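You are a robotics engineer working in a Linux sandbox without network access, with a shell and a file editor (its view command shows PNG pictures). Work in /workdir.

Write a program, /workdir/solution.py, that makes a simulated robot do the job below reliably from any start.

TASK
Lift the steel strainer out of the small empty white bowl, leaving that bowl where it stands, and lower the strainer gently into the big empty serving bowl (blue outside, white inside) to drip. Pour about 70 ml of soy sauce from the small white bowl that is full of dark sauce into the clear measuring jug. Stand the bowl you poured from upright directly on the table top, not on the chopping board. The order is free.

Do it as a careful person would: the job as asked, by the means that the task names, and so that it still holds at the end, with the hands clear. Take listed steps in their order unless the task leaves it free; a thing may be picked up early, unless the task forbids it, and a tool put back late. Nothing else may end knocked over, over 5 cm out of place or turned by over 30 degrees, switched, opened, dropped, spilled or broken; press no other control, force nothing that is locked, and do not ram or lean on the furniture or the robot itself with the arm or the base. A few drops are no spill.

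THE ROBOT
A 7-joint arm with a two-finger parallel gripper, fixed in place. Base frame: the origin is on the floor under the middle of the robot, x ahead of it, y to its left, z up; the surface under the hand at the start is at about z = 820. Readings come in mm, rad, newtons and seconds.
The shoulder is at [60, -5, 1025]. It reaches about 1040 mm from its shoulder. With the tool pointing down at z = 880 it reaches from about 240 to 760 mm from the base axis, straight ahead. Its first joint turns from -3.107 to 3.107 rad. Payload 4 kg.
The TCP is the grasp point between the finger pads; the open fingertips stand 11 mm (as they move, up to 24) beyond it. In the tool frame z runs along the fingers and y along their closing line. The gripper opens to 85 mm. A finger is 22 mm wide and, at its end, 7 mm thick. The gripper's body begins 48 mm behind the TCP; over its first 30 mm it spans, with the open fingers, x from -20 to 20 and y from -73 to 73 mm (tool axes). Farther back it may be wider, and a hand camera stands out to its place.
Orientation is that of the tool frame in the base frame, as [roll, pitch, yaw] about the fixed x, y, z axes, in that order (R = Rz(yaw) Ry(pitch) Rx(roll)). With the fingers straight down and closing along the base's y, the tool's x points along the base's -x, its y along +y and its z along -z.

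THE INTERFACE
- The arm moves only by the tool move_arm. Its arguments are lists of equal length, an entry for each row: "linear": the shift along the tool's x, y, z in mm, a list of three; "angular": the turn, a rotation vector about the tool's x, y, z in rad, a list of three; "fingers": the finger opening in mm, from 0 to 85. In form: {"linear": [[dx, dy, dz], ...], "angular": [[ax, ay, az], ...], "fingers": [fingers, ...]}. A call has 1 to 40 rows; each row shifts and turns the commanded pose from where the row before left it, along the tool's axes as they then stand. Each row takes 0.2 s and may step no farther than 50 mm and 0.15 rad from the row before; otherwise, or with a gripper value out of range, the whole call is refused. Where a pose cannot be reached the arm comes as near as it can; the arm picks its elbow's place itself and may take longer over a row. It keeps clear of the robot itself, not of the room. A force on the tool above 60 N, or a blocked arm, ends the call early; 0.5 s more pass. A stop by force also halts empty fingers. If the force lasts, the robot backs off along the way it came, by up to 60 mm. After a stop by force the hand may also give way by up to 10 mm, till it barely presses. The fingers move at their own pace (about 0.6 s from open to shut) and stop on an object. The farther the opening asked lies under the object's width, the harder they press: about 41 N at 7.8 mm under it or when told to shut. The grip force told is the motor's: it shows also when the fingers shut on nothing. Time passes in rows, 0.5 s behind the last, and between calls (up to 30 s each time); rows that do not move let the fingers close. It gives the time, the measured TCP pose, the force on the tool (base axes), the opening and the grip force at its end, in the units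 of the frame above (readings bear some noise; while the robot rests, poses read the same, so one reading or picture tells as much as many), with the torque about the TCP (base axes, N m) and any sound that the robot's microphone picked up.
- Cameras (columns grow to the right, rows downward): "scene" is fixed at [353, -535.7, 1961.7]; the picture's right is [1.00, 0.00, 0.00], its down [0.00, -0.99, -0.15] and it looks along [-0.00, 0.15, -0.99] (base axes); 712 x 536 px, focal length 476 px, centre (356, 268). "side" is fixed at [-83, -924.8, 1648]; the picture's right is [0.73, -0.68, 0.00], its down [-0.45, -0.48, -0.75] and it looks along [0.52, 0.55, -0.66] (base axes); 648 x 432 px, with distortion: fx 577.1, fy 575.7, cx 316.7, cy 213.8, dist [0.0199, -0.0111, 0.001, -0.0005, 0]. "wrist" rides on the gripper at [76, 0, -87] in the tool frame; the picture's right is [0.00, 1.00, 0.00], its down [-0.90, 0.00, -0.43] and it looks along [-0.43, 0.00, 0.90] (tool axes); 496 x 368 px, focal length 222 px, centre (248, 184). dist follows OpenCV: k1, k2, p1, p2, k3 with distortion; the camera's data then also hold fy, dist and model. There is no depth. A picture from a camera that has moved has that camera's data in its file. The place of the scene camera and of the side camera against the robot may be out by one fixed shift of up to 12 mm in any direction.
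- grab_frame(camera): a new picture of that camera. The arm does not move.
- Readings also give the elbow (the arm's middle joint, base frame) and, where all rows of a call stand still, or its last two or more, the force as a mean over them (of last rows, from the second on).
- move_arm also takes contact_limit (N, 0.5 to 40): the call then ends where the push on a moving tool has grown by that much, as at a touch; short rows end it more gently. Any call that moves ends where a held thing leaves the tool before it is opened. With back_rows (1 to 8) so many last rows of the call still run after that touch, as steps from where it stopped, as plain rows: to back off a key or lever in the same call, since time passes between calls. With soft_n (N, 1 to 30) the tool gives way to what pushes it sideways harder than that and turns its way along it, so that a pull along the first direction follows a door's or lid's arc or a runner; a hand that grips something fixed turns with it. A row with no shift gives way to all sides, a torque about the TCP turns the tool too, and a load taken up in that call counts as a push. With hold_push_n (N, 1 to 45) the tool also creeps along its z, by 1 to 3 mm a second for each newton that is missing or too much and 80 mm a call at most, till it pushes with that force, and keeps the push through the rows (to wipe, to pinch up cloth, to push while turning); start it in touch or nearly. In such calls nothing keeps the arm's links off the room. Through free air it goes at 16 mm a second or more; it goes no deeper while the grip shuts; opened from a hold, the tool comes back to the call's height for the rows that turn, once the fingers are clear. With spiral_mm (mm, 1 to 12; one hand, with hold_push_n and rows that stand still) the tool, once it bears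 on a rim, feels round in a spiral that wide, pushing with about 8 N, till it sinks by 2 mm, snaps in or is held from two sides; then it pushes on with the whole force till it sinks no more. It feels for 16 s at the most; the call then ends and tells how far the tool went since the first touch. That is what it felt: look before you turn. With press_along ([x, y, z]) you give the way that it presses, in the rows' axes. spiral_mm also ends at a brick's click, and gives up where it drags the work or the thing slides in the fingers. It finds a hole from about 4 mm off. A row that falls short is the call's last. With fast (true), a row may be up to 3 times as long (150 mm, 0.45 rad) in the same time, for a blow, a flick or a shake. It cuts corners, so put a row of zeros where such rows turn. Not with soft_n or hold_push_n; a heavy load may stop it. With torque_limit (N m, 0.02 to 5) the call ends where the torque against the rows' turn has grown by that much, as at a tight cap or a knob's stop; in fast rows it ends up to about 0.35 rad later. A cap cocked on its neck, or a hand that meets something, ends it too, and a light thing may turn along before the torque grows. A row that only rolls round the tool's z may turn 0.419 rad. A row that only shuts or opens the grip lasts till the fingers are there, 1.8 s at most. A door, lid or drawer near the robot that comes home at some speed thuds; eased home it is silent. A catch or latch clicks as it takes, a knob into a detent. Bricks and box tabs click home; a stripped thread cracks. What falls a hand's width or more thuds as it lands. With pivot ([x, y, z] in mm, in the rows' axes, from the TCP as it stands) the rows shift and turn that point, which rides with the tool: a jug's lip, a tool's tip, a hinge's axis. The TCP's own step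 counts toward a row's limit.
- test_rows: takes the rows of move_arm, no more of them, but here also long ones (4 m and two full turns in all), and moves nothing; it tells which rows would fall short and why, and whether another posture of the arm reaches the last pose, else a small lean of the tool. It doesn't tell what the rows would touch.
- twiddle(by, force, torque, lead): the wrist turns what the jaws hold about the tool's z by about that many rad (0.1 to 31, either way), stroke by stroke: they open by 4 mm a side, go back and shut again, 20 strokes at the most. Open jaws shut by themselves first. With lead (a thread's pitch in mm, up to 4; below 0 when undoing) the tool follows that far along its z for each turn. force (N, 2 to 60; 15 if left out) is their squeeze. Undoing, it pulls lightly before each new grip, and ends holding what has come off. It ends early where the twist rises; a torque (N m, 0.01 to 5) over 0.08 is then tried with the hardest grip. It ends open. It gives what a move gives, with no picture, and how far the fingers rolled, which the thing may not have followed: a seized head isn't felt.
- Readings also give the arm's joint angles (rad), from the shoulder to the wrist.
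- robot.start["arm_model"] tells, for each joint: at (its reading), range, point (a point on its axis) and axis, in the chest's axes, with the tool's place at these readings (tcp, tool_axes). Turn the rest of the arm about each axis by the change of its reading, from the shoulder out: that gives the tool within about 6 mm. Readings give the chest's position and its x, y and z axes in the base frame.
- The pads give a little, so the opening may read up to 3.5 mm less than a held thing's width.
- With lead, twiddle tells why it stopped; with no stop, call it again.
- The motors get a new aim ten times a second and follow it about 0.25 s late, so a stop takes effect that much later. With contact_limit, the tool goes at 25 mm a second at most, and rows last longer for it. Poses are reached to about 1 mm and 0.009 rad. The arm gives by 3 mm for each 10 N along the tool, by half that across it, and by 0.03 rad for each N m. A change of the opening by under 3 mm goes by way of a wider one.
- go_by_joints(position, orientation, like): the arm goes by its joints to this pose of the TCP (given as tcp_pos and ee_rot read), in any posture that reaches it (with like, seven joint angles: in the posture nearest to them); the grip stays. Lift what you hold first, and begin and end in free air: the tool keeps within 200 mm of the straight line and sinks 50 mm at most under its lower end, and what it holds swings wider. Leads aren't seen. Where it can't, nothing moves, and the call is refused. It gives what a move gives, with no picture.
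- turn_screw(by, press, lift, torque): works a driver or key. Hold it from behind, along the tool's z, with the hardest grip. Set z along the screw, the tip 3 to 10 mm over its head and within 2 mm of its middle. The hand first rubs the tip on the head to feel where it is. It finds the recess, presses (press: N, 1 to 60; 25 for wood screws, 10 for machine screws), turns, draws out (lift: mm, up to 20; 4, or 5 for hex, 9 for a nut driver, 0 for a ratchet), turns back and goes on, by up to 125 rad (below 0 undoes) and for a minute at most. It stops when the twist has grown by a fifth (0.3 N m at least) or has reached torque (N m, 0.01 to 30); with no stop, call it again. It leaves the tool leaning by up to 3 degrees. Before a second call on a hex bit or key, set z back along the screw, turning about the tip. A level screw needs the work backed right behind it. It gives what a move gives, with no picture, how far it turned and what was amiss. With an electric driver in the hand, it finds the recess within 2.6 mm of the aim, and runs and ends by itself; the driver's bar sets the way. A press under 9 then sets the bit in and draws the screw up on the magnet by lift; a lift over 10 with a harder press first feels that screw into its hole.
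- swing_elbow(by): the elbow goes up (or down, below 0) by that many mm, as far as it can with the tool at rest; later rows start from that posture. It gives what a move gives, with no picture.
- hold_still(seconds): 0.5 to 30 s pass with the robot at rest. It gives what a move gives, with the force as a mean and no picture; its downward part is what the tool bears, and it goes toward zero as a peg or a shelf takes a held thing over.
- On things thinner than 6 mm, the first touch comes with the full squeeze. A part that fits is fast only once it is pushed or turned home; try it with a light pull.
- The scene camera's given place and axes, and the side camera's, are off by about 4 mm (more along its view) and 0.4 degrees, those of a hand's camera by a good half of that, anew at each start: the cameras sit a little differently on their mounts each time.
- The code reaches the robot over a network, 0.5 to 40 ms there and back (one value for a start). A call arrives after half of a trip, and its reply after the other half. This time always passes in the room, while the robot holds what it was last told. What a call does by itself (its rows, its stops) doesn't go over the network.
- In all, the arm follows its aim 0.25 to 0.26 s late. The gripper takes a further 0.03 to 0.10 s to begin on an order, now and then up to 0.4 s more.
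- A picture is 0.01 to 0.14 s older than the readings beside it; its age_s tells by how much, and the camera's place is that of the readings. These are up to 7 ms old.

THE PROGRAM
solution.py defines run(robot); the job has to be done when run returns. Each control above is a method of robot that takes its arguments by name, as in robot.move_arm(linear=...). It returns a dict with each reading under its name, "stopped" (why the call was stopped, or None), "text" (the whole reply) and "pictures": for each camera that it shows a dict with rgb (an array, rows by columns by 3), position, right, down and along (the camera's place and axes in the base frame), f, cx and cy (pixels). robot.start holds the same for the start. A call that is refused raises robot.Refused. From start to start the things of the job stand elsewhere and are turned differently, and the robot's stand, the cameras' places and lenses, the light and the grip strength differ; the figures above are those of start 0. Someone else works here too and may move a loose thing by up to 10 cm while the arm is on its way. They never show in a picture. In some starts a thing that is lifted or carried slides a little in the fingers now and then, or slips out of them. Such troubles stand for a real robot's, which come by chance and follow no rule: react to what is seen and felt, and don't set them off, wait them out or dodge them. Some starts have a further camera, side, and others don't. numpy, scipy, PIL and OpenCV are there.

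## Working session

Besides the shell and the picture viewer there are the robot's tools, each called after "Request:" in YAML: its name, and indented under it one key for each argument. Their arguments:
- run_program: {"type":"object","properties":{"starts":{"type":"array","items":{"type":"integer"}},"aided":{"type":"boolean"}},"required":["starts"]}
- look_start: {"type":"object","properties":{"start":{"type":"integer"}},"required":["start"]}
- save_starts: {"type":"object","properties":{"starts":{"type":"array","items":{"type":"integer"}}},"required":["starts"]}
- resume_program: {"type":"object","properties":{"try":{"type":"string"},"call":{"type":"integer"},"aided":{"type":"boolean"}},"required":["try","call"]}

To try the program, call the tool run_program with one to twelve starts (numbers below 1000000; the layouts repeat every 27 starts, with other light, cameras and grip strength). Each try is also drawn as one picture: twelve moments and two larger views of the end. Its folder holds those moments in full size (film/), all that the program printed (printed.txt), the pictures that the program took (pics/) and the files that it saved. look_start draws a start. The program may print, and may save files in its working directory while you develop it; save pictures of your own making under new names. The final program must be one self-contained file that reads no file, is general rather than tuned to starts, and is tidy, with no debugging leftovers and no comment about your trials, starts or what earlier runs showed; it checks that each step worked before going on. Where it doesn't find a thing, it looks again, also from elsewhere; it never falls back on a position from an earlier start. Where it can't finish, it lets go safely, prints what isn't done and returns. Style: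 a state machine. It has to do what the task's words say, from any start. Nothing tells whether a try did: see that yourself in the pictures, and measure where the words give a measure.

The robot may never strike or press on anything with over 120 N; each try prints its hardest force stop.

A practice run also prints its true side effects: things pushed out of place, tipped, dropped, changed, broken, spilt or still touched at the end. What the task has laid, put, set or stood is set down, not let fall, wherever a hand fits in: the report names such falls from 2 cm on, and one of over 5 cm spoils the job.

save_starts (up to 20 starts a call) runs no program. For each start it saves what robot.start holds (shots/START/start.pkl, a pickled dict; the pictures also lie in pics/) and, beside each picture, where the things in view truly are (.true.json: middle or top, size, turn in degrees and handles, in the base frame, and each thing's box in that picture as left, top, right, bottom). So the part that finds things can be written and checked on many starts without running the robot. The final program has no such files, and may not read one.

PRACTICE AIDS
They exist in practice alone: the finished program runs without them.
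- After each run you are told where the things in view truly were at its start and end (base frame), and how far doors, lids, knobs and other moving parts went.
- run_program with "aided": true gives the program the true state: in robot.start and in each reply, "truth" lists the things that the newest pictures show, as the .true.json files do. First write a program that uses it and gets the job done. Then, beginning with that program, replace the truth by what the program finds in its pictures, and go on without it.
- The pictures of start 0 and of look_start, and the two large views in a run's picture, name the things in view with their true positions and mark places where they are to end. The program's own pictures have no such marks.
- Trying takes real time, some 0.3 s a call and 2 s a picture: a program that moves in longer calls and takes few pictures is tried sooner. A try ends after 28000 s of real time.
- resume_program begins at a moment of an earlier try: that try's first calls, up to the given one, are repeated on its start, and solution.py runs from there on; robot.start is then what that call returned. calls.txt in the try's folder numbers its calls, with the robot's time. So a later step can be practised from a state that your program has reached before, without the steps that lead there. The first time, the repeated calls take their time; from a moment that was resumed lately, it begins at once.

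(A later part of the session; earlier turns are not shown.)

```bash
cd /workdir && cat src/e_map.py src/f_job.py
```

```text
# ---------------------------------------------------------------- the table

def plain_mask(view):
    """Greyish regions without edges: table, board, plate, floor."""
    smooth = cv2.GaussianBlur(view.rgb, (0, 0), 1.2) + 10
    logs = np.log(smooth)
    slope = np.hypot(cv2.Sobel(logs, -1, 1, 0), cv2.Sobel(logs, -1, 0, 1)).mean(axis=2) / 8
    limit = max(0.011, 3.5 * np.percentile(slope[view.usable > 0], 20))
    plain = (slope < limit) & (smooth.min(axis=2) > 0.65 * smooth.max(axis=2)) & (view.usable > 0)
    return cv2.morphologyEx(plain.astype(np.uint8), cv2.MORPH_OPEN, cv2.getStructuringElement(cv2.MORPH_ELLIPSE, (7, 7)))


class TableMap:
    """How high things may stand on each cell and where the top is bare, from the hand camera's views."""

    TALLEST = 200.0
    # Balls (x, y, z, radius) in tool axes that enclose the hand.
    HAND = np.array([(0, 20, 8, 15), (0, -20, 8, 15), (0, 33, -28, 20), (0, -33, -28, 20), (0, 52, -68, 22),
                     (0, -52, -68, 22), (0, 0, -75, 40), (80, 0, -100, 25), (-43, 0, -100, 26), (0, 0, -130, 45),
                     (55, 22, -160, 32), (55, -22, -160, 32), (0, 0, -200, 50), (0, 0, -270, 55)], float)

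    def __init__(self, views, standing):
        """standing: (place, radius) of upright cylinders known to be there, with place on top of each."""
        corners = np.array([place for place, _ in standing])
        self.grid = Grid(corners.mean(axis=0), 640.0, 5.0)
        points = self.grid.points
        self.tops = np.full(points.shape[:2], TABLE + self.TALLEST)
        self.bare = np.zeros(points.shape[:2], bool)
        between = np.zeros(points.shape[:2], np.uint8)
        cells = ((corners - points[0, 0])[:, :2] / self.grid.cell).astype(np.int32)
        cv2.fillConvexPoly(between, cv2.convexHull(cells), 1)
        self.covered = np.any([self.grid.within(place, radius) for place, radius in standing], axis=0)
        self.between = between > 0
        colours = [self.add(view) for view in views]
        self.colour = np.median([colour for colour in colours if colour is not None] or [np.ones(3)], axis=0)
        self.bare &= ~self.covered & (ndimage.distance_transform_edt(~self.between) * self.grid.cell < 200)
        for place, radius in sorted(standing, key=lambda cylinder: cylinder[0][2]):
            self.tops[self.grid.within(place, radius)] = place[2]

    def add(self, view):
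        """Clear all that the view looks through. Returns the table's colour in it, if it shows the table."""
        _, regions, stats, _ = cv2.connectedComponentsWithStats(plain_mask(view))
        open_view = (regions > 0) & (stats[regions, cv2.CC_STAT_AREA] > 1500)
        for z in TABLE + np.arange(0.0, self.TALLEST, 10.0):
            clear = view.sample(open_view, view.project(self.grid.points + z * UP)) > 0.99
            self.tops[clear] = np.minimum(self.tops[clear], z)
        pixels = view.project(self.grid.points + TABLE * UP)
        region = cv2.remap(regions.astype(np.float32), pixels, None, cv2.INTER_NEAREST).astype(int)
        counts = np.bincount(region[self.between & ~self.covered], minlength=2)
        top = region == 1 + counts[1:].argmax()
        if top.sum() * self.grid.cell ** 2 < 70000:
            return None
        colours = view.sample(cv2.GaussianBlur(view.rgb, (0, 0), 2), pixels) + 1
        colour = np.median(colours[top], axis=0)
        self.bare |= top & (np.abs(np.log(colours[..., 0] / colours[..., 2] * colour[2] / colour[0])) < 0.08)
        return colour

    def clearance(self, tool, ignoring):
        """The least distance from the hand to anything but the thing at ignoring."""
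        others = ~self.grid.within(ignoring, BOWL_RADIUS + 15) & self.grid.within(tool.place, 280.0) & (self.tops > TABLE + 15)
        balls = tool.point(self.HAND[:, :3])[:, None]
        aside = np.linalg.norm(balls[..., :2] - self.grid.points[others][:, :2], axis=-1)
        above = np.maximum(balls[..., 2] - self.tops[others], 0.0)
        return np.min(np.hypot(aside, above) - self.HAND[:, 3:], initial=100.0)

    def free_places(self, radius, near, avoid):
        """Bare places for a thing of that radius, the roomy and near ones first."""
        bare = self.bare.copy()
        for place in avoid:
            bare &= ~self.grid.within(place, radius)
        room = ndimage.distance_transform_edt(bare) * self.grid.cell - radius
        score = np.minimum(room, 45.0) - 0.06 * self.grid.distances(near) + 100
        return [self.grid.points[cell] for cell in self.grid.peaks(score * (room > 8), 8, apart=25.0)]


# ---------------------------------------------------------------- the job

class Job:
    """The state machine. A state does one step, checks it and returns the next state; a Setback leads to recover."""

    ATTEMPTS = 4
    SURVEYS = [((45, 0, -45), 66), ((-70, -23, 23, 70), 78), ((100, 55, 10, -35, -90), 60)]    # bearings, dip

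    def __init__(self, robot):
        self.arm = Arm(robot)
        self.refused = robot.Refused
        self.fixed_cameras = [name for name in robot.start["pictures"] if name != "wrist"]
        scene = View(robot.start["pictures"]["scene"]).camera
        aim = scene.place + scene.axes[:, 2] * (TABLE - scene.place[2]) / scene.axes[2, 2]
        self.table_bearing = self.arm.model.outward(aim)
        self.overview = []            # the views of the latest survey
        self.hand_views = []          # all views from the empty hand
        self.known = {}               # for each kind, where it was seen last
        self.attempts = {Strainer: 0, SauceBowl: 0}
        self.hold = None
        self.picked_from = None       # where the held thing stood
        self.carried = None           # where it is meant to be now
        self.unfit_places = []
        self.poured = 0.0
        self.pour_tilt = 14 * DEG     # up to this tilt nothing leaves the bowl
        self.load = None              # the weight of the bowl with all its sauce, in ml of sauce
        self.target = None
        self.emptied = []
        self.setbacks = 0
        self.strainer_placed = self.pour_over = self.sauce_in_jug = self.bowl_placed = False

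    def run(self):
        state = self.choose
        while state:
            try:
                state = state()
            except (Setback, self.refused) as setback:
                print(f"{state.__name__}: {setback}")
                state = self.recover

    # ------------------------------------------------------------ looking

    def look_at(self, target, distance, **direction):
        """A view of the target from the empty hand, or None if there is no way to get one."""
        pose = self.arm.viewpoint(target, distance, **direction)
        if pose is None:
            return None
        self.arm.travel(pose)
        self.hand_views.append(self.arm.look())
        return self.hand_views[-1]

    def survey(self, bearings, dip):
        self.overview = []
        for offset in bearings:
            target = at_height(self.arm.model.shoulder + 640 * heading(self.table_bearing + offset * DEG), TABLE)
            view = self.look_at(target, 600.0, dip=dip * DEG)
            self.overview += [view] if view else []
            if offset in (bearings[0], bearings[-1]):
                self.overview += [self.arm.look(camera) for camera in self.fixed_cameras]

    def guesses(self, kind):
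        """Places to look for a thing at: where it was, then what ever wider surveys suggest."""
        if kind in self.known:
            yield self.known.pop(kind).place
            self.overview = []
        grid = Grid(self.arm.model.shoulder + 400 * heading(self.table_bearing), 750.0, 2.5)
        for bearings, dip in self.SURVEYS:
            if not self.overview:
                self.survey(bearings, dip)
            yield from likely_places(kind, self.overview, grid, 3)
            self.overview = []

    def locate(self, kind):
        """Find a thing and measure it from close above. Returns its pose and that view."""
        for guess in self.guesses(kind):
            for _ in range(3):
                view = self.look_at(guess, kind.view_distance)
                pose = view and spot(kind, view, guess)
                if not pose:
                    break
                if gap(pose.place, guess) < 45:
                    self.known[kind] = pose
                    return pose, view
                guess = pose.place
        self.attempts[Strainer if kind in (Strainer, ServingBowl) else SauceBowl] += 1
        raise Setback(f"the {kind.name} is not found")

    def table_map(self):
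        radii = {Jug: 102.0, ServingBowl: SERVING_RADIUS + 5, Pot: POT_RADIUS + 5, SauceBowl: BOWL_RADIUS + 4}
        standing = [(self.known[kind].place, radius) for kind, radius in radii.items() if kind in self.known]
        return TableMap(self.hand_views, standing + [(pose.place, BOWL_RADIUS + 4) for pose in self.emptied])

    # ------------------------------------------------------------ handling

    def seize(self, kind, pose, grip):
        """Take a standing thing, with a last look at it on the way down."""
        self.arm.grip(kind.opening)
        self.arm.travel((pose @ grip).backed(120))
        self.arm.glide((pose @ grip).backed(40), step=8.0, contact_limit=5.0)
        seen = kind.measure(self.arm.look(), pose.place)
        if not seen:
            raise Setback(f"the {kind.name} is no longer where it was")
        self.picked_from = self.carried = Pose(at_height(seen.place, pose.place[2]), seen.axes if kind is Strainer else pose.axes)
        if self.arm.feel(self.carried @ grip, 3.0, 4.0):
            raise Setback(f"the fingers met something on their way to the {kind.name}")
        self.arm.grip(*kind.closing)
        if not kind.widths[0] < self.arm.width < kind.widths[1]:
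            raise Setback(f"the fingers did not close on the {kind.name} as they should")
        self.hold = Hold(kind, grip, self.arm.look())

    def check_hold(self):
        if self.arm.width < 1.5:
            raise Setback(f"the {self.hold.kind.name} left the fingers")

    def move_held(self, pose, step, turn=0.06):
        """One smooth move of the held thing, and a look at how it sits in the fingers afterwards."""
        self.arm.glide(self.hold.tool_for(pose), step, turn, pivot=self.hold.inside.place)
        self.carried = pose
        self.check_hold()
        self.hold.update(self.arm.look())

    def carry(self, goal, step=18.0):
        start = self.carried
        turn = np.linalg.norm(spin_vector(goal.axes @ start.axes.T))
        legs = int(max(np.linalg.norm(goal.place - start.place) / 200, turn / 0.9)) + 1
        for leg in range(1, legs + 1):
            self.move_held(start.toward(goal, leg / legs), step)

    def can_carry(self, *poses):
        route = [start.toward(goal, share) for start, goal in zip((self.carried,) + poses, poses) for share in (0.33, 0.67, 1)]
        return self.arm.model.reaches(*(self.hold.tool_for(pose) for pose in route))

    def facings(self, place):
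        """Upright poses of the held thing at that place, those that turn the wrist least first."""
        swing = self.arm.model.outward(place) - self.arm.model.outward(self.carried.place)
        yaw = bearing(self.carried.axes[:, 0]) + swing
        return [upright(place, yaw + turn * DEG) for turn in sorted(range(-150, 151, 15), key=abs)]

    def raise_held(self):
        """Bring the held thing upright to the carrying height, drawn in as far as the reach demands."""
        high = upright(at_height(self.carried.place, CARRY_HEIGHT), bearing(self.carried.axes[:, 0]))
        inward = -heading(self.arm.model.outward(high.place))
        options = [high.shifted(distance * inward) for distance in sorted(range(-100, 220, 20), key=abs)]
        self.carry(next((pose for pose in options if self.arm.model.reaches(self.hold.tool_for(pose))), high))

    def beside(self, pose, distance):
        """The pose at the carrying height, set off so that the hand camera looks at its place past the held thing."""
        camera_side = heading(bearing(self.hold.tool_for(pose).axes[:, 0]))
        return Pose(at_height(pose.place, CARRY_HEIGHT) - distance * camera_side, pose.axes)

    def lower(self, pose, firm):
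        """Lower the held thing to the pose; a firm thing must be felt to land there."""
        self.carry(pose.shifted(35 * UP))
        self.move_held(pose.shifted(14 * UP), 5.0)
        for depth, force in ((6, 2.5), (16, 4.0)):
            touched = self.arm.feel(self.hold.tool_for(pose.shifted(-depth * UP)), 1.2, force)
            self.check_hold()
            self.carried = Pose((self.arm.pose @ self.hold.inside).place, pose.axes)
            if not firm or (touched and self.carried.place[2] < pose.place[2] + 8):
                return
        raise Setback(f"the {self.hold.kind.name} did not land where it should")

    def let_go(self):
        kind, self.hold = self.hold.kind, None
        self.known[kind] = Pose(at_height(self.carried.place, kind.top), self.carried.axes)
        self.arm.grip(*kind.release)
        self.arm.glide(self.arm.pose.backed(45), step=7.0)
        self.arm.rise()

    def weigh(self, seconds):
        """How many ml of sauce the held load weighs as much as."""
        holds = int(np.ceil(seconds / 30))
        weight = np.mean([self.arm.weigh(seconds / holds) for _ in range(holds)])
        self.check_hold()
        return weight / SAUCE_N_PER_ML

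    # ------------------------------------------------------------ states: the course of the job

    def choose(self):
        for kind, unfinished, state in ((Strainer, not self.strainer_placed, self.find_strainer),
                                        (SauceBowl, not (self.pour_over and self.bowl_placed), self.find_bowl)):
            if unfinished and self.attempts[kind] < self.ATTEMPTS:
                self.attempts[kind] += 1
                self.arm.grip(30)
                return state
        return self.finish

    def recover(self):
        """Put down what is still held, or get the empty hand clear."""
        self.setbacks += 1
        if self.setbacks > 6 * self.ATTEMPTS:
            return self.report
        if self.hold and self.arm.width > 1.5:
            return self.put_down
        if self.hold:
            self.known[self.hold.kind] = Pose(at_height(self.carried.place, self.hold.kind.top), self.carried.axes)
            self.hold = None
        else:
            self.arm.grip(max(30.0, self.arm.width + 12) if self.arm.opening < 20 else self.arm.opening)
        if self.arm.pose.place[2] < TABLE + 120:
            self.arm.follow(self.arm.path(self.arm.pose.backed(45), 7.0))
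        self.arm.rise()
        return self.choose

    def finish(self):
        self.arm.rise()
        return self.report

    def report(self):
        for finished, part in ((self.strainer_placed, "the strainer is not in the serving bowl"),
                               (self.sauce_in_jug, f"the pour is not as asked: about {self.poured:.0f} ml left the bowl"),
                               (self.bowl_placed, "the sauce bowl has not been stood on the table top")):
            if not finished:
                print("Not done:", part)
        if self.strainer_placed and self.sauce_in_jug and self.bowl_placed:
            print(f"Done; about {self.poured:.0f} ml poured.")

    # ------------------------------------------------------------ states: the strainer

    def find_strainer(self):
        serving, view = self.locate(ServingBowl)
        self.strainer_placed = Strainer.lies_in(view, serving.place)
        if self.strainer_placed:
            return self.choose
        strainer, view = self.locate(Strainer)
        pot = spot(Pot, view, strainer.place, 220.0)
        if pot:
            self.known[Pot] = pot
        return self.grip_strainer

    def grip_strainer(self):
        pose = self.known[Strainer]
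        for side, lean in itertools.product((1, -1), (13, 25, 0, -15)):
            grip = Strainer.grip(side, lean * DEG)
            if self.arm.model.reaches(pose @ grip, (pose @ grip).backed(120), self.arm.above((pose @ grip).backed(120))):
                self.seize(Strainer, pose, grip)
                self.emptied = self.emptied or [self.picked_from]
                return self.lift_strainer
        raise Setback("the strainer's handle is out of reach")

    def lift_strainer(self):
        """Straight up, unless the pot's flange overhangs the basket: then out from under it once clear of the bowl."""
        start, away, overlap = self.carried, np.zeros(3), 0.0
        if Pot in self.known:
            away = heading(bearing(start.place - self.known[Pot].place))
            overlap = POT_RADIUS + BASKET_RADIUS - gap(start.place, self.known[Pot].place)
        if overlap > -8:
            route = [(3, 20), (10, 34), (13, 45), (overlap + 22, 47)]
        else:
            route = [(0, 20), (0, 50)]
        for aside, up in route:
            self.move_held(start.shifted(aside * away + up * UP), 7.0)
        self.raise_held()
        return self.carry_strainer

    def resting_poses(self, serving):
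        """Poses in the serving bowl with the basket on its floor and the handle against its side."""
        floor = at_height(serving.place, TABLE + SERVING_FLOOR + BASKET_DEPTH + 6)
        for pose in self.facings(floor):
            pose = pose.shifted(-27 * pose.axes[:, 0])
            yield pose.turned(-12 * DEG * pose.axes[:, 1], pose.place - BASKET_DEPTH * UP)

    def carry_strainer(self):
        for _ in range(4):
            serving = self.known[ServingBowl]
            routes = ((upright(at_height(pose.place, CARRY_HEIGHT), bearing(pose.axes[:, 0])), pose)
                      for pose in self.resting_poses(serving))
            over, resting = next((route for route in routes if self.can_carry(*route)), (None, None))
            if over is None:
                raise Setback("the serving bowl is out of reach")
            self.carry(over)
            seen = self.sight(ServingBowl)
            if not seen:
                break
            if gap(seen.place, serving.place) < 15:
                self.target = resting.shifted(seen.place - serving.place)
                return self.lower_strainer
        raise Setback("the serving bowl is not where it was")

    def sight(self, kind):
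        """Look for a thing anew while the hand is full: with the hand camera, else with the fixed ones."""
        for camera in ["wrist"] + self.fixed_cameras:
            pose = spot(kind, self.arm.look(camera), self.known[kind].place)
            if pose and (camera == "wrist" or gap(pose.place, self.known[kind].place) > 30):
                self.known[kind] = pose
                return pose
        return None

    def lower_strainer(self):
        self.lower(self.target, firm=False)
        self.let_go()
        return self.check_strainer

    def check_strainer(self):
        serving, view = self.locate(ServingBowl)
        self.strainer_placed = Strainer.lies_in(view, serving.place)
        return self.choose

    # ------------------------------------------------------------ states: the sauce

    def find_bowl(self):
        if not self.pour_over:
            self.locate(Jug)
        bowl, _ = self.locate(SauceBowl)
        for aside in (-50, 50):
            self.look_at(bowl.place, 380.0, dip=62 * DEG, aside=aside * DEG)
        return self.grip_bowl

    def grip_bowl(self):
        """Pinch the bowl's wall where the hand has most room."""
        bowl, view = self.locate(SauceBowl)
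        table = self.table_map()
        lip = TABLE + BOWL_HEIGHT + BOARD * SauceBowl.on_board(view, bowl.place, table.colour)
        home = self.arm.model.outward(bowl.place) + np.pi
        options = []
        for turn, side, lean in itertools.product(range(-135, 136, 15), (1, -1), (0, -12, 12, -24, 24)):
            pose, grip = upright(at_height(bowl.place, lip), home + turn * DEG), SauceBowl.grip(side, lean * DEG)
            room = min(table.clearance((pose @ grip).backed(back), bowl.place) for back in (0, 60, 120))
            options.append((min(room, 25.0) - 0.4 * abs(lean) - 0.04 * abs(turn) + 0.01 * room, pose, grip))
        for score, pose, grip in sorted(options, key=lambda option: -option[0]):
            tool = pose @ grip
            if self.arm.model.reaches(tool.shifted(70 * UP), tool, tool.backed(120), self.arm.above(tool.backed(120))):
                self.note = score, wrap(bearing(pose.axes[:, 0]) - home) / DEG, grip.axes[:, 0]
                self.seize(SauceBowl, pose, grip)
                self.bowl_placed = False
                return self.lift_bowl
        raise Setback("the sauce bowl is out of reach")

    def lift_bowl(self):
        start = self.carried
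        self.move_held(start.shifted(10 * UP), 3.0)
        self.move_held(start.shifted(70 * UP), 10.0)
        self.raise_held()
        return self.put_down if self.pour_over else self.carry_to_jug

    @staticmethod
    def pouring(jug, yaw, tilt):
        """The bowl's pose with its far lip over the middle of the jug, as low as that tilt lets it be."""
        lip = jug.place + (BOWL_HEIGHT + 20 - 40 * min(tilt, 0.6)) * UP
        pose = upright(lip + BOWL_RADIUS * heading(yaw), yaw)
        return pose.turned(-tilt * pose.axes[:, 1], lip)

    def carry_to_jug(self):
        """Go over the jug, looking at it on the way in."""
        for distance in (70, 70, 160, 70, -20, 70):
            jug = self.known[Jug]
            for facing in self.facings(jug.place):
                yaw = bearing(facing.axes[:, 0])
                ready = self.pouring(jug, yaw, 0.0)
                if self.can_carry(self.beside(ready, distance), ready, self.pouring(jug, yaw, 42 * DEG)):
                    break
            else:
                continue
            self.carry(self.beside(ready, distance))
            if self.load is None:
                self.load = self.weigh(60) + self.poured
            seen = self.sight(Jug)
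            if seen and gap(seen.place, jug.place) < 20:
                self.carry(self.pouring(seen, yaw, 0.0), 14.0)
                return self.pour
        raise Setback("the jug is not where it was, or out of reach")

    def pour(self):
        """Tilt step by step, weighing what is left in the bowl, until the amount has gone."""
        jug, yaw = self.known[Jug], bearing(self.carried.axes[:, 0])
        self.move_held(self.pouring(jug, yaw, self.pour_tilt - 4 * DEG), 8.0, 0.04)
        while self.poured < POUR_ML - 2.5 and self.pour_tilt < 55 * DEG:
            self.watch_jug()
            step = 0.75 * (POUR_ML - self.poured) / ML_PER_RAD
            self.pour_tilt += np.clip(step, 0.7 * DEG, 6 * DEG)
            self.move_held(self.pouring(jug, yaw, self.pour_tilt), 6.0, 0.015)
            self.pour_tilt = max(self.pour_tilt, np.arccos((self.arm.measured @ self.hold.inside).axes[2, 2]))
            self.arm.weigh(3)
            self.poured = self.load - self.weigh(8 if step > 10 * DEG else 30 if step > 3.5 * DEG else 60)
        self.pour_over = True
        self.move_held(self.pouring(jug, yaw, 0.0), 8.0, 0.04)
        self.arm.weigh(3)
        return self.put_down

    def watch_jug(self):
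        view = self.arm.look()
        self.note = fit_rings(view, [Jug.rim], self.known[Jug].place), spot(Jug, view, self.known[Jug].place)

    def put_down(self):
        """Stand the held thing on bare table top, or failing that where it came from."""
        kind = self.hold.kind
        self.raise_held()
        table = self.table_map()
        for place in table.free_places(kind.footprint, self.carried.place, self.unfit_places):
            options = [(table.clearance(self.hold.tool_for(pose), place), pose) for pose in self.facings(at_height(place, TABLE + kind.depth))]
            for room, pose in options:
                if room > 15 and self.can_carry(self.beside(pose, 70), self.beside(pose, 0), pose):
                    break
            else:
                continue
            self.unfit_places.append(place)
            self.carry(self.beside(pose, 70))
            view = self.arm.look()
            self.note = share_of(view, plain_mask(view), at_height(place, TABLE), (10, 25, 40, 55)), room, place
            if self.note[0] > 0.85:
                self.carry(self.beside(pose, 0))
                self.lower(pose, firm=kind is SauceBowl)
                self.unfit_places.pop()
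                break
        else:
            self.carry(self.beside(self.picked_from, 0))
            self.lower(self.picked_from, firm=False)
        self.let_go()
        return self.check_bowl if kind is SauceBowl and self.pour_over else self.choose

    def check_bowl(self):
        colour = self.table_map().colour
        bowl, view = self.locate(SauceBowl)
        self.bowl_placed = not SauceBowl.on_board(view, bowl.place, colour)
        return self.check_jug

    def check_jug(self):
        view = self.look_at(self.known[Jug].place, Jug.view_distance)
        jug = view and spot(Jug, view, self.known[Jug].place)
        self.sauce_in_jug = bool(jug) and Jug.holds_sauce(view, jug.place) and abs(self.poured - POUR_ML) < 12
        return self.choose


def run(robot):
    Job(robot).run()
```

```bash
cd /workdir && cat dev/hooks.py dev/build.sh dev/lab.py
```

```text
# ================= practice harness (not part of the final program)
import pickle as _pk, builtins as _b, time as _t
_LOG = open('log.txt', 'w'); _VIEWS = []; _TRUTH = {}; _OUT = []
np.set_printoptions(precision=2, suppress=True, linewidth=200)
def _log(*a): _b.print(*a, file=_LOG, flush=True)
def print(*a): _log('PRINT', *a); _OUT.append(' '.join(map(str, a)))
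def _r(x): return np.round(np.array(x, float), 2).tolist()
_plain_run = run
def run(robot):
    job = Job(robot); arm = job.arm; cur = ['']
    def note_truth(r):
        for t in r.get('truth', []):
            n = t['name']
            if n == 'small bowl':
                if 'home' in _TRUTH and gap(t['centre'], _TRUTH['home']) < 75: n = 'empty bowl'
            if n == 'steel strainer': _TRUTH.setdefault('home', t['centre'])
            _TRUTH[n] = t
    for _ in range(2): note_truth(robot.start)
    for name in ('move_arm', 'go_by_joints', 'hold_still', 'grab_frame'):
        def wrapf(f, name=name):
            def g(**kw):
                try: r = f(**kw)
                except robot.Refused as e: _log('  REFUSED', name, e); raise
                note_truth(r)
                if name == 'grab_frame':
                    _VIEWS.append(dict(pic=r['pictures'][kw['camera']], tool=tuple(arm.measured) if kw['camera'] == 'wrist' else None, w=arm.width, state=cur[0], cam=kw['camera'], truth=dict(_TRUTH),
                                       inside=job.hold and tuple(job.hold.inside), offset=job.hold and job.hold.offset))
                    _log('  pic', len(_VIEWS) - 1, kw['camera'])
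                else:
                    _log(' ', name[:4], r['t'], r['tcp_pos'], 'F', r.get('mean force', r['force']), 'w', r['width'], r['stopped'] or '', 'SHORT' if any(k.startswith('out of') for k in r) else '', _r(r['joint angles']))
                return r
            return g
        setattr(robot, name, wrapf(getattr(robot, name)))
    for K in (ServingBowl, Pot, Jug, SauceBowl, Strainer):
        def wm(K=K, f=K.measure):
            def g(view, guess):
                p = f(view, guess); _log('   measure', K.name, _r(guess[:2]), '->', p and (_r(p.place[:2]), round(bearing(p.axes[:, 0]) / DEG, 1)), _r(getattr(K, 'note', ())))
                return p
            return g
        K.measure = staticmethod(wm())
    up0 = Hold.update; in0 = Hold.__init__
    def init(h, *a):
        in0(h, *a); h.first = h.inside; _log('   hold', _r(h.offset), round(h.first_agreement, 2))
    def up(h, view):
        up0(h, view); p = view.tool @ h.inside; t = _TRUTH.get('steel strainer' if h.kind is Strainer else 'small bowl')
        mid = p.point((47.5, 0, -22) if h.kind is Strainer else (0, 0, -21))
        h.total = _r(spin_vector(h.inside.axes @ h.first.axes.T) / DEG)
        _log('   track', h.total, _r(h.inside.point(h.kind.pinch) - h.first.point(h.kind.pinch)), 'tilt', round(np.arccos(min(1, p.axes[2, 2])) / DEG, 1), _r(getattr(h, 'note', (0, 0))[1]), *(('TRUE tilt', t['tilt'], 'err', np.round(mid - t['centre'])) if t else ()))
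    Hold.update = up; Hold.__init__ = init
    for name in [n for n in vars(Job) if n in ('choose','recover','finish','report','find_strainer','grip_strainer','lift_strainer','carry_strainer','lower_strainer','check_strainer','find_bowl','grip_bowl','lift_bowl','carry_to_jug','pour','put_down','check_bowl','check_jug','watch_jug','weigh','let_go')]:
        def ws(f, name=name):
            def g(*a):
                if name not in ('watch_jug', 'weigh', 'let_go'): cur[0] = name; _log('STATE', name, arm.reading['t'])
                if name == 'let_go' and np.abs(job.hold.total).max() > 3: _OUT.append(f'slid {job.hold.kind.name} {job.hold.total}')
                job.note = None
                try: r = f(*a)
                finally:
                    if job.note is not None: _log('   note', name, job.note); job.note = None
                if name == 'weigh': _log('   weigh', a, round(r, 1), 'tilt', round(job.pour_tilt / DEG, 1), 'load', job.load)
                if name in ('find_strainer', 'check_strainer', 'check_bowl'): _log('   notes', _r(Strainer.note) if hasattr(Strainer, 'note') else '', _r(SauceBowl.note) if hasattr(SauceBowl, 'note') else '')
                return r
            g.__name__ = name
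            return g
        setattr(job, name, ws(getattr(job, name)))
    try: job.run()
    finally:
        _pk.dump(_VIEWS, open('views.pkl', 'wb'))
        _b.print(' | '.join(_OUT), f'tilt {job.pour_tilt / DEG:.1f}')
cd /workdir; cat src/[a-z]_*.py > dev/sol.py; if [ "$1" = final ]; then cp dev/sol.py solution.py; else cat dev/sol.py dev/hooks.py > solution.py; fi; python3 -m pyflakes dev/sol.py 2>/dev/null || python3 -m py_compile solution.py
import sys,glob,pickle,importlib.util,numpy as np,cv2,time
sys.path.insert(0,'/workdir/dev')
from common import *
src=''.join(open(f).read() for f in sorted(glob.glob('/workdir/src/[a-z]_*.py')))
open('/workdir/dev/sol.py','w').write(src)
import sol as S
from sol import *
def V(d): return View(d['pic'],None if d['tool'] is None else Pose(*d['tool']),d['w'])
def data(pat='016_start*'):
    for f in sorted(glob.glob(f'/workdir/runs/{pat}/data.pkl')): yield f.split('/')[-2],pickle.load(open(f,'rb'))
def tpos(T,n):
    t=T[n]; c=np.array(t['centre'],float)
    if n=='measuring jug':
        h=np.array(t['handles'][0])-c; h[2]=0; c=c-12*h/np.linalg.norm(h)
    if n=='steel strainer': c=c-47.5*heading(t['yaw']*DEG)
    c[2]=0; return c
```

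```bash
cd /workdir && ls runs/017_start124 && cut -c1-200 runs/017_start124/log.txt | grep -v "^  pic" | head -150
```

```text
calls.txt
film
film.png
log.txt
pics
printed.txt
solution.py
views.pkl
STATE choose 0.0
  move 1.2 [283.2, 247.9, 1200.1] F [0.12, -0.21, 0.31] w 29.4   [0.86, 0.06, 0.02, 1.3, -0.0, 1.78, 2.31]
STATE find_strainer 1.2
  go_b 8.6 [359.5, 315.6, 1276.9] F [-0.2, 0.4, 0.1] w 29.4   [0.79, -0.06, -0.01, 1.32, -0.0, 1.33, 0.01]
  go_b 11.4 [495.1, 11.3, 1277.0] F [0.2, 0.1, 0.5] w 29.4   [0.09, -0.07, 0.07, 1.33, 0.0, 1.33, 0.0]
  go_b 14.2 [375.4, -299.4, 1276.7] F [-0.3, -1.3, 0.3] w 29.4   [-0.73, -0.06, 0.03, 1.32, 0.0, 1.33, 0.0]
  go_b 20.5 [394.7, 256.1, 1148.3] F [0.5, 1.2, -0.7] w 29.4   [0.56, 0.09, -0.1, 1.47, 0.01, 1.35, -0.01]
   measure serving bowl [436.95, 287.83] -> ([435.75, 286.93], np.float64(0.0)) [0.93, 0.86, 0.0, 1.0]
  go_b 25.1 [724.3, 102.7, 1099.4] F [0.0, 0.6, 0.1] w 29.4   [0.15, 0.78, 0.01, 0.55, -0.01, 1.58, 0.0]
  move 26.2 [726.3, 102.5, 1044.8] F [-0.3, -0.6, 0.9] w 29.4   [0.15, 0.75, 0.01, 0.78, -0.01, 1.38, 0.0]
   measure strainer [781.45, 111.83] -> ([781.04, 109.96], np.float64(-173.2)) [0.6, 1.0, 0.55, 865.25]
   measure pot [810.54, 245.96] -> ([809.94, 246.11], np.float64(0.0)) [0.76, 0.49]
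   notes [0.6, 1.0, 0.55, 865.25] 
STATE grip_strainer 26.2
  move 27.6 [725.8, 102.5, 1044.2] F [-0.47, 0.13, -0.05] w 47.8   [0.15, 0.75, 0.01, 0.78, -0.01, 1.38, 0.0]
  move 28.7 [724.0, 103.5, 1100.9] F [0.3, 0.8, 0.5] w 47.8   [0.16, 0.78, 0.01, 0.55, -0.01, 1.58, 0.0]
  go_b 30.7 [641.1, 93.8, 1100.6] F [-1.0, -0.1, -0.3] w 47.8   [0.17, 0.5, 0.01, 1.04, 0.0, 1.36, -0.04]
  move 32.4 [641.2, 94.2, 996.0] F [0.8, 0.2, 0.1] w 47.8   [0.17, 0.54, 0.01, 1.31, 0.01, 1.06, -0.05]
  move 36.8 [659.6, 95.5, 918.8] F [-0.2, -0.1, -0.6] w 47.8   [0.17, 0.65, 0.01, 1.38, 0.01, 0.88, -0.05]
   measure strainer [781.04, 109.96] -> ([781.04, 110.58], np.float64(-173.3)) [0.72, 0.86, 0.48, 865.25]
  move 40.3 [668.4, 97.1, 878.1] F [0.6, 0.6, -0.3] w 47.8   [0.17, 0.72, 0.01, 1.39, 0.01, 0.8, -0.05]
  move 41.2 [668.5, 97.2, 879.3] F [-0.35, 0.12, -0.15] w 36.7   [0.17, 0.72, 0.01, 1.39, 0.01, 0.81, -0.05]
  move 42.1 [668.5, 97.3, 879.3] F [-0.18, -0.05, -0.05] w 31.7   [0.17, 0.72, 0.01, 1.39, 0.01, 0.81, -0.05]
  move 43.1 [668.5, 97.3, 879.4] F [-0.12, 0.23, 0.1] w 29.4   [0.17, 0.72, 0.01, 1.39, 0.01, 0.81, -0.05]
   hold [-0.88, -0.88, 7.44] 0.83
STATE lift_strainer 43.1
  move 44.7 [668.5, 93.5, 898.8] F [0.2, -0.3, -0.9] w 29.4   [0.16, 0.69, 0.01, 1.37, 0.01, 0.86, -0.04]
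   track [-0.88, 2.63, -0.0] [-2.81, 0.0, 1.56] tilt 2.7 0.87 TRUE tilt 0 err [-4. -1.  1.]
  move 46.4 [668.9, 86.6, 915.2] F [0.1, 0.0, -0.6] w 29.4   [0.13, 0.7, -0.01, 1.29, -0.01, 0.97, -0.01]
   track [-0.0, 2.62, 0.02] [-2.66, 0.0, 1.41] tilt 0.9 0.88 TRUE tilt 3 err [-4. -1.  1.]
  move 47.7 [667.1, 84.6, 927.2] F [-0.7, 0.1, 0.6] w 29.4   [0.14, 0.68, 0.0, 1.27, -0.0, 1.0, -0.02]
   track [-0.0, 2.19, 0.02] [-2.19, 0.0, 2.19] tilt 0.4 0.86 TRUE tilt 3 err [-3. -1.  0.]
  move 50.2 [660.4, 51.5, 928.2] F [0.8, 0.6, -0.4] w 29.4   [0.08, 0.65, -0.01, 1.33, -0.0, 0.96, 0.04]
   track [-0.0, 2.19, 0.02] [-2.34, 0.0, 2.03] tilt 0.1 0.87 TRUE tilt 2 err [-4.  0. -0.]
  move 54.0 [660.6, 50.6, 1077.7] F [0.4, 0.2, -0.8] w 0.0 stopped in row 14: the held thing left the tool; the commanded pose is now the measured one  [0.08, 0.58, -0.0, 0.98, -0.01, 1.39, 0.04]
PRINT lift_strainer: a move ended early (stopped in row 14: the held thing left the tool; the commanded pose is now the measured one)
STATE recover 54.0
  move 55.0 [661.4, 49.8, 1098.5] F [-0.7, -0.3, 0.5] w 0.0   [0.08, 0.58, -0.0, 0.91, -0.01, 1.46, 0.04]
STATE choose 55.0
  move 55.9 [661.4, 49.8, 1098.4] F [-0.15, 0.0, -0.13] w 30.3   [0.08, 0.58, -0.0, 0.91, -0.01, 1.46, 0.04]
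STATE find_strainer 55.9
  go_b 58.2 [392.6, 254.5, 1147.4] F [-0.6, -0.4, -0.1] w 30.3   [0.61, 0.08, -0.04, 1.48, 0.0, 1.35, 0.0]
   measure serving bowl [436.75, 287.93] -> ([435.7, 287.18], np.float64(0.0)) [0.93, 0.86, 0.0, 1.0]
  go_b 61.4 [718.6, 60.2, 1099.1] F [0.2, 0.4, -0.4] w 30.3   [0.1, 0.73, 0.02, 0.64, -0.01, 1.54, 0.01]
  move 62.5 [716.9, 60.3, 1045.6] F [-1.2, 0.3, 0.2] w 30.3   [0.1, 0.7, 0.02, 0.86, -0.01, 1.34, 0.01]
   measure strainer [775.35, 103.67] -> None [0.24, 1.0, 0.16, 872.0]
   measure strainer [793.35, 100.67] -> None [0.28, 0.88, 0.12, 878.25]
   measure strainer [869.85, 106.67] -> None [0.22, 0.98, 0.09, 880.0]
  move 64.0 [716.9, 59.4, 1099.2] F [-0.3, 0.2, -0.4] w 30.3   [0.09, 0.72, 0.02, 0.66, -0.02, 1.52, 0.01]
  go_b 66.7 [358.4, 315.8, 1276.5] F [0.9, 0.1, 0.2] w 30.3   [0.71, -0.06, -0.09, 1.32, -0.0, 1.33, 0.0]
  go_b 69.5 [495.2, 11.4, 1277.2] F [0.2, -0.7, 0.0] w 30.3   [0.16, -0.07, 0.13, 1.33, 0.01, 1.33, -0.0]
  go_b 72.6 [375.8, -299.8, 1276.4] F [-0.6, 0.6, 0.1] w 30.3   [-0.6, -0.06, 0.16, 1.32, 0.0, 1.34, 0.0]
  go_b 77.5 [578.9, -70.5, 1100.9] F [0.1, 0.0, 0.1] w 30.3   [-0.16, 0.34, -0.03, 1.3, 0.01, 1.27, -0.0]
  move 78.6 [578.8, -68.8, 1046.6] F [-0.6, -0.8, 0.3] w 30.3   [-0.16, 0.36, -0.03, 1.44, 0.01, 1.11, -0.01]
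   measure strainer [654.45, -57.67] -> None [0.32, 0.82, 0.0, 869.0]
   measure strainer [637.95, -53.17] -> None [0.2, 0.74, -0.0, 874.75]
   measure strainer [646.95, -68.17] -> None [0.34, 0.81, 0.18, 867.5]
  move 80.8 [579.2, -68.9, 1099.9] F [0.8, 0.1, 0.2] w 30.3   [-0.15, 0.34, -0.03, 1.3, 0.01, 1.27, -0.01]
  go_b 83.4 [721.7, 96.0, 1099.6] F [-0.4, -0.1, -0.2] w 30.3   [0.13, 0.77, -0.04, 0.56, 0.03, 1.58, -0.01]
  move 84.5 [722.7, 95.4, 1046.3] F [-0.1, 0.8, 0.6] w 30.3   [0.14, 0.74, -0.0, 0.8, 0.0, 1.37, -0.0]
   measure strainer [780.45, 95.33] -> None [0.26, 1.0, 0.13, 868.75]
   measure strainer [793.95, 101.33] -> None [0.18, 1.0, 0.04, 865.5]
   measure strainer [823.95, 165.83] -> None [0.2, 1.0, 0.1, 864.5]
  move 86.1 [719.3, 96.6, 1100.7] F [0.5, -0.1, 0.8] w 30.3   [0.14, 0.75, 0.0, 0.6, 0.0, 1.56, -0.0]
  go_b 88.0 [705.2, 215.7, 1100.9] F [-0.5, 0.4, -0.6] w 30.3   [0.31, 0.82, -0.03, 0.47, 0.02, 1.62, -0.0]
  move 90.1 [724.6, 224.7, 1043.9] F [-0.1, 0.0, -0.8] w 30.3   [0.32, 0.86, -0.03, 0.57, 0.02, 1.48, -0.0]
   measure strainer [735.45, 159.33] -> None [0.16, 0.92, 0.0, 869.5]
   measure strainer [805.95, 343.83] -> None [0.12, 1.0, 0.03, 879.5]
   measure strainer [763.95, 160.83] -> None [0.15, 1.0, 0.07, 882.25]
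  move 91.8 [705.0, 216.5, 1099.3] F [-0.3, -0.1, -0.7] w 30.3   [0.32, 0.82, -0.03, 0.47, 0.02, 1.62, -0.0]
  go_b 97.2 [237.8, -450.1, 1295.7] F [1.0, 0.5, -0.4] w 30.3   [-1.17, 0.16, 0.04, 0.96, -0.01, 1.58, 0.01]
  go_b 100.2 [510.5, -176.6, 1295.2] F [-0.2, -0.1, 0.7] w 30.3   [-0.4, 0.16, -0.03, 0.97, 0.01, 1.57, -0.0]
  go_b 103.0 [500.4, 202.1, 1295.5] F [0.0, 0.2, 0.2] w 30.3   [0.41, 0.16, -0.03, 0.96, 0.01, 1.57, -0.0]
  go_b 105.8 [212.9, 458.9, 1295.6] F [0.3, -0.6, 0.8] w 30.3   [1.2, 0.16, -0.06, 0.97, 0.01, 1.56, -0.0]
  go_b 112.5 [584.3, -67.7, 1099.4] F [0.0, 0.0, -0.5] w 30.3   [-0.12, 0.35, 0.02, 1.28, -0.01, 1.28, 0.01]
  move 113.6 [584.6, -66.7, 1045.2] F [-0.6, -0.1, 0.2] w 30.3   [-0.12, 0.37, 0.02, 1.43, -0.01, 1.12, 0.01]
   measure strainer [654.95, -56.67] -> None [0.32, 0.78, 0.19, 863.5]
   measure strainer [653.45, -70.17] -> None [0.29, 0.78, 0.09, 870.0]
   measure strainer [609.95, -118.17] -> None [0.15, 1.0, 0.02, 867.25]
  move 115.2 [585.6, -68.4, 1101.5] F [-0.5, -0.1, -0.4] w 30.3   [-0.12, 0.35, 0.02, 1.28, -0.01, 1.28, 0.01]
  go_b 118.1 [732.1, 93.4, 1100.2] F [-0.2, 0.3, -0.2] w 30.3   [0.13, 0.81, -0.02, 0.48, 0.02, 1.61, -0.01]
  move 119.2 [732.6, 95.0, 1042.6] F [0.0, -0.2, -0.3] w 30.3   [0.13, 0.78, -0.03, 0.74, 0.03, 1.4, -0.01]
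   measure strainer [779.95, 95.83] -> None [0.25, 1.0, 0.09, 866.5]
   measure strainer [869.95, 100.33] -> None [0.22, 1.0, 0.12, 866.5]
   measure strainer [821.95, 166.33] -> None [0.18, 1.0, 0.08, 867.0]
  move 120.8 [733.6, 93.3, 1098.7] F [0.3, -0.6, -0.6] w 30.3   [0.13, 0.82, -0.02, 0.48, 0.02, 1.61, -0.01]
  go_b 122.7 [705.4, 216.5, 1099.6] F [0.1, -0.3, 0.4] w 30.3   [0.31, 0.82, -0.05, 0.46, 0.04, 1.63, -0.01]
  move 124.8 [724.3, 224.7, 1044.1] F [-0.3, -0.1, -0.8] w 30.3   [0.32, 0.86, 0.0, 0.56, -0.0, 1.48, -0.0]
   measure strainer [835.95, 147.33] -> None [0.13, 1.0, 0.11, 873.5]
   measure strainer [771.45, 336.33] -> None [0.13, 1.0, 0.04, 873.5]
   measure strainer [781.95, 340.83] -> None [0.13, 1.0, 0.06, 879.5]
  move 126.5 [703.0, 217.8, 1098.3] F [0.5, -0.7, -0.1] w 30.3   [0.32, 0.81, 0.0, 0.49, -0.0, 1.61, -0.0]
  REFUSED go_by_joints it found no way there; nothing moved
  move 136.8 [94.2, 392.6, 1246.8] F [0.1, -0.6, 0.0] w 30.3  SHORT [0.26, 0.61, -2.24, 1.45, 0.87, 1.65, -0.72]
PRINT find_strainer: a move ended early (out of reach)
STATE recover 136.8
  move 137.5 [94.5, 392.5, 1246.7] F [-0.06, 0.23, 0.12] w 30.3   [0.26, 0.61, -2.24, 1.45, 0.87, 1.65, -0.72]
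STATE choose 137.5
  move 138.3 [94.5, 392.5, 1246.7] F [0.09, 0.18, -0.05] w 30.3   [0.26, 0.61, -2.24, 1.45, 0.87, 1.65, -0.72]
STATE find_strainer 138.3
  go_b 144.6 [393.3, 254.4, 1148.3] F [-0.6, -0.7, -0.9] w 30.3   [0.54, 0.09, -0.12, 1.47, 0.01, 1.36, -0.01]
   measure serving bowl [438.2, 288.18] -> ([435.95, 287.43], np.float64(0.0)) [0.92, 0.87, 0.0, 1.0]
  go_b 146.7 [359.4, 316.0, 1275.9] F [0.3, 0.5, -0.2] w 30.3   [0.78, -0.06, -0.03, 1.32, -0.0, 1.33, 0.01]
  go_b 150.3 [495.3, 11.7, 1277.0] F [0.1, 0.0, 0.3] w 30.3   [0.06, -0.06, 0.04, 1.33, 0.0, 1.33, 0.0]
  go_b 153.1 [375.6, -299.1, 1277.0] F [-0.7, -0.3, 0.5] w 30.3   [-0.64, -0.07, 0.11, 1.33, 0.01, 1.33, -0.0]
  go_b 157.7 [579.1, -68.8, 1099.6] F [-0.2, 0.4, 0.0] w 30.3   [-0.13, 0.34, -0.0, 1.3, 0.0, 1.27, 0.0]
  move 158.9 [580.1, -69.9, 1045.4] F [0.1, -0.1, 0.0] w 30.3   [-0.14, 0.36, -0.0, 1.44, 0.0, 1.11, 0.01]
   measure strainer [652.95, -54.67] -> None [0.34, 0.79, 0.22, 875.0]
   measure strainer [639.45, -59.17] -> None [0.22, 0.71, 0.08, 868.5]
   measure strainer [609.45, -117.67] -> None [0.19, 1.0, 0.1, 868.5]
  move 160.3 [581.0, -70.0, 1099.0] F [-0.6, 0.6, -0.2] w 30.3   [-0.14, 0.34, 0.0, 1.3, -0.0, 1.27, 0.01]
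  go_b 162.9 [722.3, 96.5, 1100.8] F [-0.6, 0.2, 0.3] w 30.3   [0.14, 0.76, -0.01, 0.57, 0.01, 1.57, -0.0]
  move 164.2 [722.0, 95.1, 1043.3] F [0.4, -1.1, 0.7] w 30.3   [0.13, 0.74, -0.02, 0.81, 0.01, 1.36, -0.01]
   measure strainer [780.45, 95.33] -> None [0.24, 1.0, 0.07, 868.0]
   measure strainer [793.95, 99.83] -> None [0.2, 1.0, 0.07, 864.5]
   measure strainer [886.95, 104.33] -> None [0.27, 0.92, 0.05, 878.75]
  move 165.7 [719.7, 97.3, 1100.5] F [0.0, 0.2, -0.6] w 30.3   [0.14, 0.75, -0.01, 0.59, 0.01, 1.56, -0.01]
  go_b 166.8 [705.3, 217.8, 1100.3] F [-0.1, -0.7, 1.0] w 30.3   [0.32, 0.82, -0.04, 0.46, 0.03, 1.62, -0.0]
  move 168.2 [724.4, 223.8, 1044.8] F [0.2, 0.1, 0.2] w 30.3   [0.31, 0.86, -0.04, 0.56, 0.03, 1.48, -0.0]
   measure strainer [738.45, 157.83] -> None [0.18, 0.92, 0.13, 867.25]
   measure strainer [799.95, 343.83] -> None [0.11, 1.0, 0.02, 872.25]
   measure strainer [829.95, 343.83] -> None [0.09, 1.0, 0.03, 876.25]
  move 169.8 [703.7, 217.8, 1102.3] F [0.5, 0.1, -0.5] w 30.3   [0.32, 0.82, -0.04, 0.47, 0.03, 1.62, -0.0]
  go_b 174.4 [237.7, -449.9, 1295.9] F [0.6, -0.4, -0.2] w 30.3   [-1.15, 0.16, 0.06, 0.96, -0.02, 1.58, 0.01]
  go_b 177.5 [510.2, -176.6, 1295.7] F [-0.2, 0.8, 0.3] w 30.3   [-0.43, 0.17, -0.07, 0.96, 0.02, 1.58, -0.01]
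  go_b 180.4 [500.0, 201.6, 1295.5] F [0.5, -1.1, 0.0] w 30.3   [0.42, 0.16, -0.02, 0.96, 0.01, 1.57, -0.01]
  go_b 183.2 [212.9, 459.9, 1296.2] F [-0.3, -0.1, 0.6] w 30.3   [1.2, 0.16, -0.07, 0.97, 0.02, 1.56, -0.01]
  go_b 189.2 [584.1, -67.1, 1099.7] F [0.4, 0.7, -0.1] w 30.3   [-0.11, 0.35, 0.02, 1.29, -0.01, 1.28, 0.01]
  move 190.4 [582.1, -67.9, 1046.4] F [0.8, 0.1, 1.2] w 30.3   [-0.12, 0.36, 0.02, 1.44, -0.01, 1.11, 0.01]
   measure strainer [654.95, -56.67] -> None [0.31, 0.81, 0.0, 865.5]
   measure strainer [647.45, -67.17] -> None [0.26, 0.75, 0.17, 871.0]
   measure strainer [609.95, -118.17] -> None [0.15, 1.0, 0.13, 868.0]
  move 191.9 [583.0, -67.6, 1102.6] F [-0.3, 0.4, -0.3] w 30.3   [-0.11, 0.34, 0.02, 1.28, -0.01, 1.28, 0.01]
  go_b 194.6 [721.7, 96.2, 1099.7] F [-0.6, -0.4, -0.9] w 30.3   [0.13, 0.76, -0.03, 0.58, 0.03, 1.57, -0.01]
  move 195.7 [721.4, 95.8, 1045.1] F [0.4, 0.3, -0.2] w 30.3   [0.13, 0.74, -0.03, 0.8, 0.03, 1.37, -0.02]
   measure strainer [793.95, 101.33] -> None [0.22, 1.0, 0.06, 863.5]
   measure strainer [780.45, 95.33] -> None [0.27, 0.95, 0.07, 878.75]
   measure strainer [810.45, 165.83] -> None [0.14, 1.0, 0.13, 872.0]
  move 197.1 [721.6, 97.7, 1098.7] F [-0.2, 0.2, -0.6] w 30.3   [0.14, 0.76, -0.03, 0.58, 0.02, 1.56, -0.01]
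  go_b 198.3 [703.1, 219.8, 1100.0] F [-0.1, 0.1, 1.1] w 30.3   [0.32, 0.82, -0.05, 0.47, 0.04, 1.62, -0.01]
  move 199.7 [720.7, 226.3, 1045.6] F [0.5, -1.2, -0.1] w 30.3   [0.33, 0.85, -0.0, 0.58, 0.0, 1.48, 0.0]
   measure strainer [731.45, 163.33] -> None [0.17, 0.92, 0.0, 869.75]
   measure strainer [831.95, 133.33] -> None [0.15, 1.0, 0.06, 877.0]
   measure strainer [807.95, 334.33] -> None [0.12, 1.0, 0.08, 873.5]
  move 201.4 [701.5, 221.3, 1099.2] F [-0.2, -0.4, 0.2] w 30.3   [0.33, 0.81, 0.0, 0.49, 0.0, 1.61, -0.0]
  REFUSED go_by_joints it found no way there; nothing moved
  move 209.4 [95.0, 391.3, 1247.4] F [0.5, -0.3, -0.3] w 30.3  SHORT [1.3, -0.14, -0.09, 1.46, -0.11, 1.33, 0.13]
PRINT find_strainer: a move ended early (out of reach)
STATE recover 209.4
  move 210.1 [95.3, 391.1, 1247.6] F [0.1, -0.11, -0.11] w 30.3   [1.3, -0.14, -0.09, 1.46, -0.11, 1.33, 0.13]
```

```bash
cd /workdir && cat dev/common.py && grep -n "pic\|STATE\|measure sauce" runs/017_start124/log.txt | cut -c1-160 | awk '/STATE grip_bowl/{f=1} f' | head -30; grep -n -B1 "measure strainer \[654.45" runs/017_start124/log.txt
```

```text
import pickle, json, numpy as np, cv2, glob, os
def load(s):
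    return pickle.load(open(f'/workdir/shots/{s}/start.pkl','rb'))
def truth(s):
    out={}
    for f in glob.glob(f'/workdir/shots/{s}/pics/*.true.json'):
        for t in json.load(open(f))['things']:
            out.setdefault(t['name'],t)
    return out
def save(name,rgb):
    cv2.imwrite(name,cv2.cvtColor(np.ascontiguousarray(rgb),cv2.COLOR_RGB2BGR))
def tile(ims,cols):
    h=max(i.shape[0] for i in ims); w=max(i.shape[1] for i in ims)
    rows=(len(ims)+cols-1)//cols
    o=np.zeros((rows*h,cols*w,3),np.uint8)
    for k,i in enumerate(ims):
        if i.ndim==2: i=np.dstack([i]*3)
        o[(k//cols)*h:(k//cols)*h+i.shape[0],(k%cols)*w:(k%cols)*w+i.shape[1]]=i
    return o
def label(im,t):
    im=np.ascontiguousarray(im).copy()
    cv2.putText(im,str(t),(4,16),cv2.FONT_HERSHEY_SIMPLEX,0.55,(255,255,0),2); return im
def pic(run,n,c='wrist'): return pickle.load(open(f'/workdir/runs/{run}/{n}_{c}.pkl','rb'))['pictures'][c]
def proj(c,P):
    d=np.asarray(P,float)-c['position']; z=d@c['along']
    x=d@c['right']/z; y=d@c['down']/z
    if 'dist' in c:
        k1,k2,p1,p2,k3=c['dist']; r2=x*x+y*y; g=1+r2*(k1+r2*(k2+r2*k3))
        x,y=x*g+2*p1*x*y+p2*(r2+2*x*x),y*g+p1*(r2+2*y*y)+2*p2*x*y
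    return np.stack([c['cx']+c['f']*x,c['cy']+c.get('fy',c['f'])*y],-1)
def plane(c,o,u,v,ur,vr,res):
    U,V=np.meshgrid(np.arange(*ur,res),np.arange(*vr,res)[::-1])
    P=np.array(o,float)+U[...,None]*np.array(u,float)+V[...,None]*np.array(v,float)
    m=(proj(c,P)-0.5).astype(np.float32)
    return cv2.remap(c['rgb'],m[...,0],m[...,1],cv2.INTER_CUBIC)
def grid(im,ur,vr,res,step=10):
    im=im.copy(); o=im.copy()
    for u in np.arange(np.ceil(ur[0]/step)*step,ur[1],step):
        x=int(round((u-ur[0])/res)); cv2.line(o,(x,0),(x,im.shape[0]),(255,0,0),1); cv2.putText(im,str(int(u)),(x+1,10),0,0.35,(255,0,255),1); cv2.putText(o,str(int(u)),(x+1,10),0,0.35,(255,0,255),1)
    for v in np.arange(np.ceil(vr[0]/step)*step,vr[1],step):
        y=im.shape[0]-1-int(round((v-vr[0])/res)); cv2.line(o,(0,y),(im.shape[1],y),(255,0,0),1); cv2.putText(im,str(int(v)),(1,y-1),0,0.35,(255,0,255),1); cv2.putText(o,str(int(v)),(1,y-1),0,0.35,(255,0,255),1)
    return cv2.addWeighted(im,0.7,o,0.3,0)
314:STATE grip_bowl 319.7
318:  pic 93 wrist
319:   measure sauce bowl [891.8, -185.72] -> ([892.4, -186.47], np.float64(0.0)) [0.99, 1.0, 1.0, 1.0]
325:  pic 94 wrist
326:   measure sauce bowl [892.4, -186.47] -> None [0.36, 0.81, 1.0, 1.0]
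329:STATE recover 347.2
333:STATE choose 353.1
335:STATE find_bowl 353.8
337:  pic 95 wrist
341:  pic 96 wrist
342:   measure sauce bowl [891.9, -186.97] -> ([892.2, -186.37], np.float64(0.0)) [0.99, 1.0, 1.0, 1.0]
346:  pic 97 wrist
350:  pic 98 wrist
351:STATE grip_bowl 379.9
355:  pic 99 wrist
356:   measure sauce bowl [891.7, -186.87] -> ([892.15, -187.02], np.float64(0.0)) [0.99, 1.0, 1.0, 1.0]
362:  pic 100 wrist
363:   measure sauce bowl [892.15, -187.02] -> None [0.36, 0.83, 1.0, 1.0]
366:STATE recover 408.7
370:STATE choose 415.4
372:STATE find_bowl 416.1
374:  pic 101 wrist
378:  pic 102 wrist
379:   measure sauce bowl [891.65, -187.52] -> ([892.4, -186.62], np.float64(0.0)) [0.99, 1.0, 1.0, 1.0]
383:  pic 103 wrist
387:  pic 104 wrist
388:STATE grip_bowl 441.7
392:  pic 105 wrist
393:   measure sauce bowl [891.9, -187.12] -> ([892.35, -186.82], np.float64(0.0)) [0.99, 1.0, 1.0, 1.0]
399:  pic 106 wrist
79-  pic 24 wrist
80:   measure strainer [654.45, -57.67] -> None [0.32, 0.82, 0.0, 869.0]
--
229-  pic 68 wrist
230:   measure strainer [654.45, -68.17] -> None [0.3, 0.81, 0.19, 865.5]
231:   measure strainer [654.45, -57.67] -> None [0.29, 0.82, -0.02, 871.0]
```

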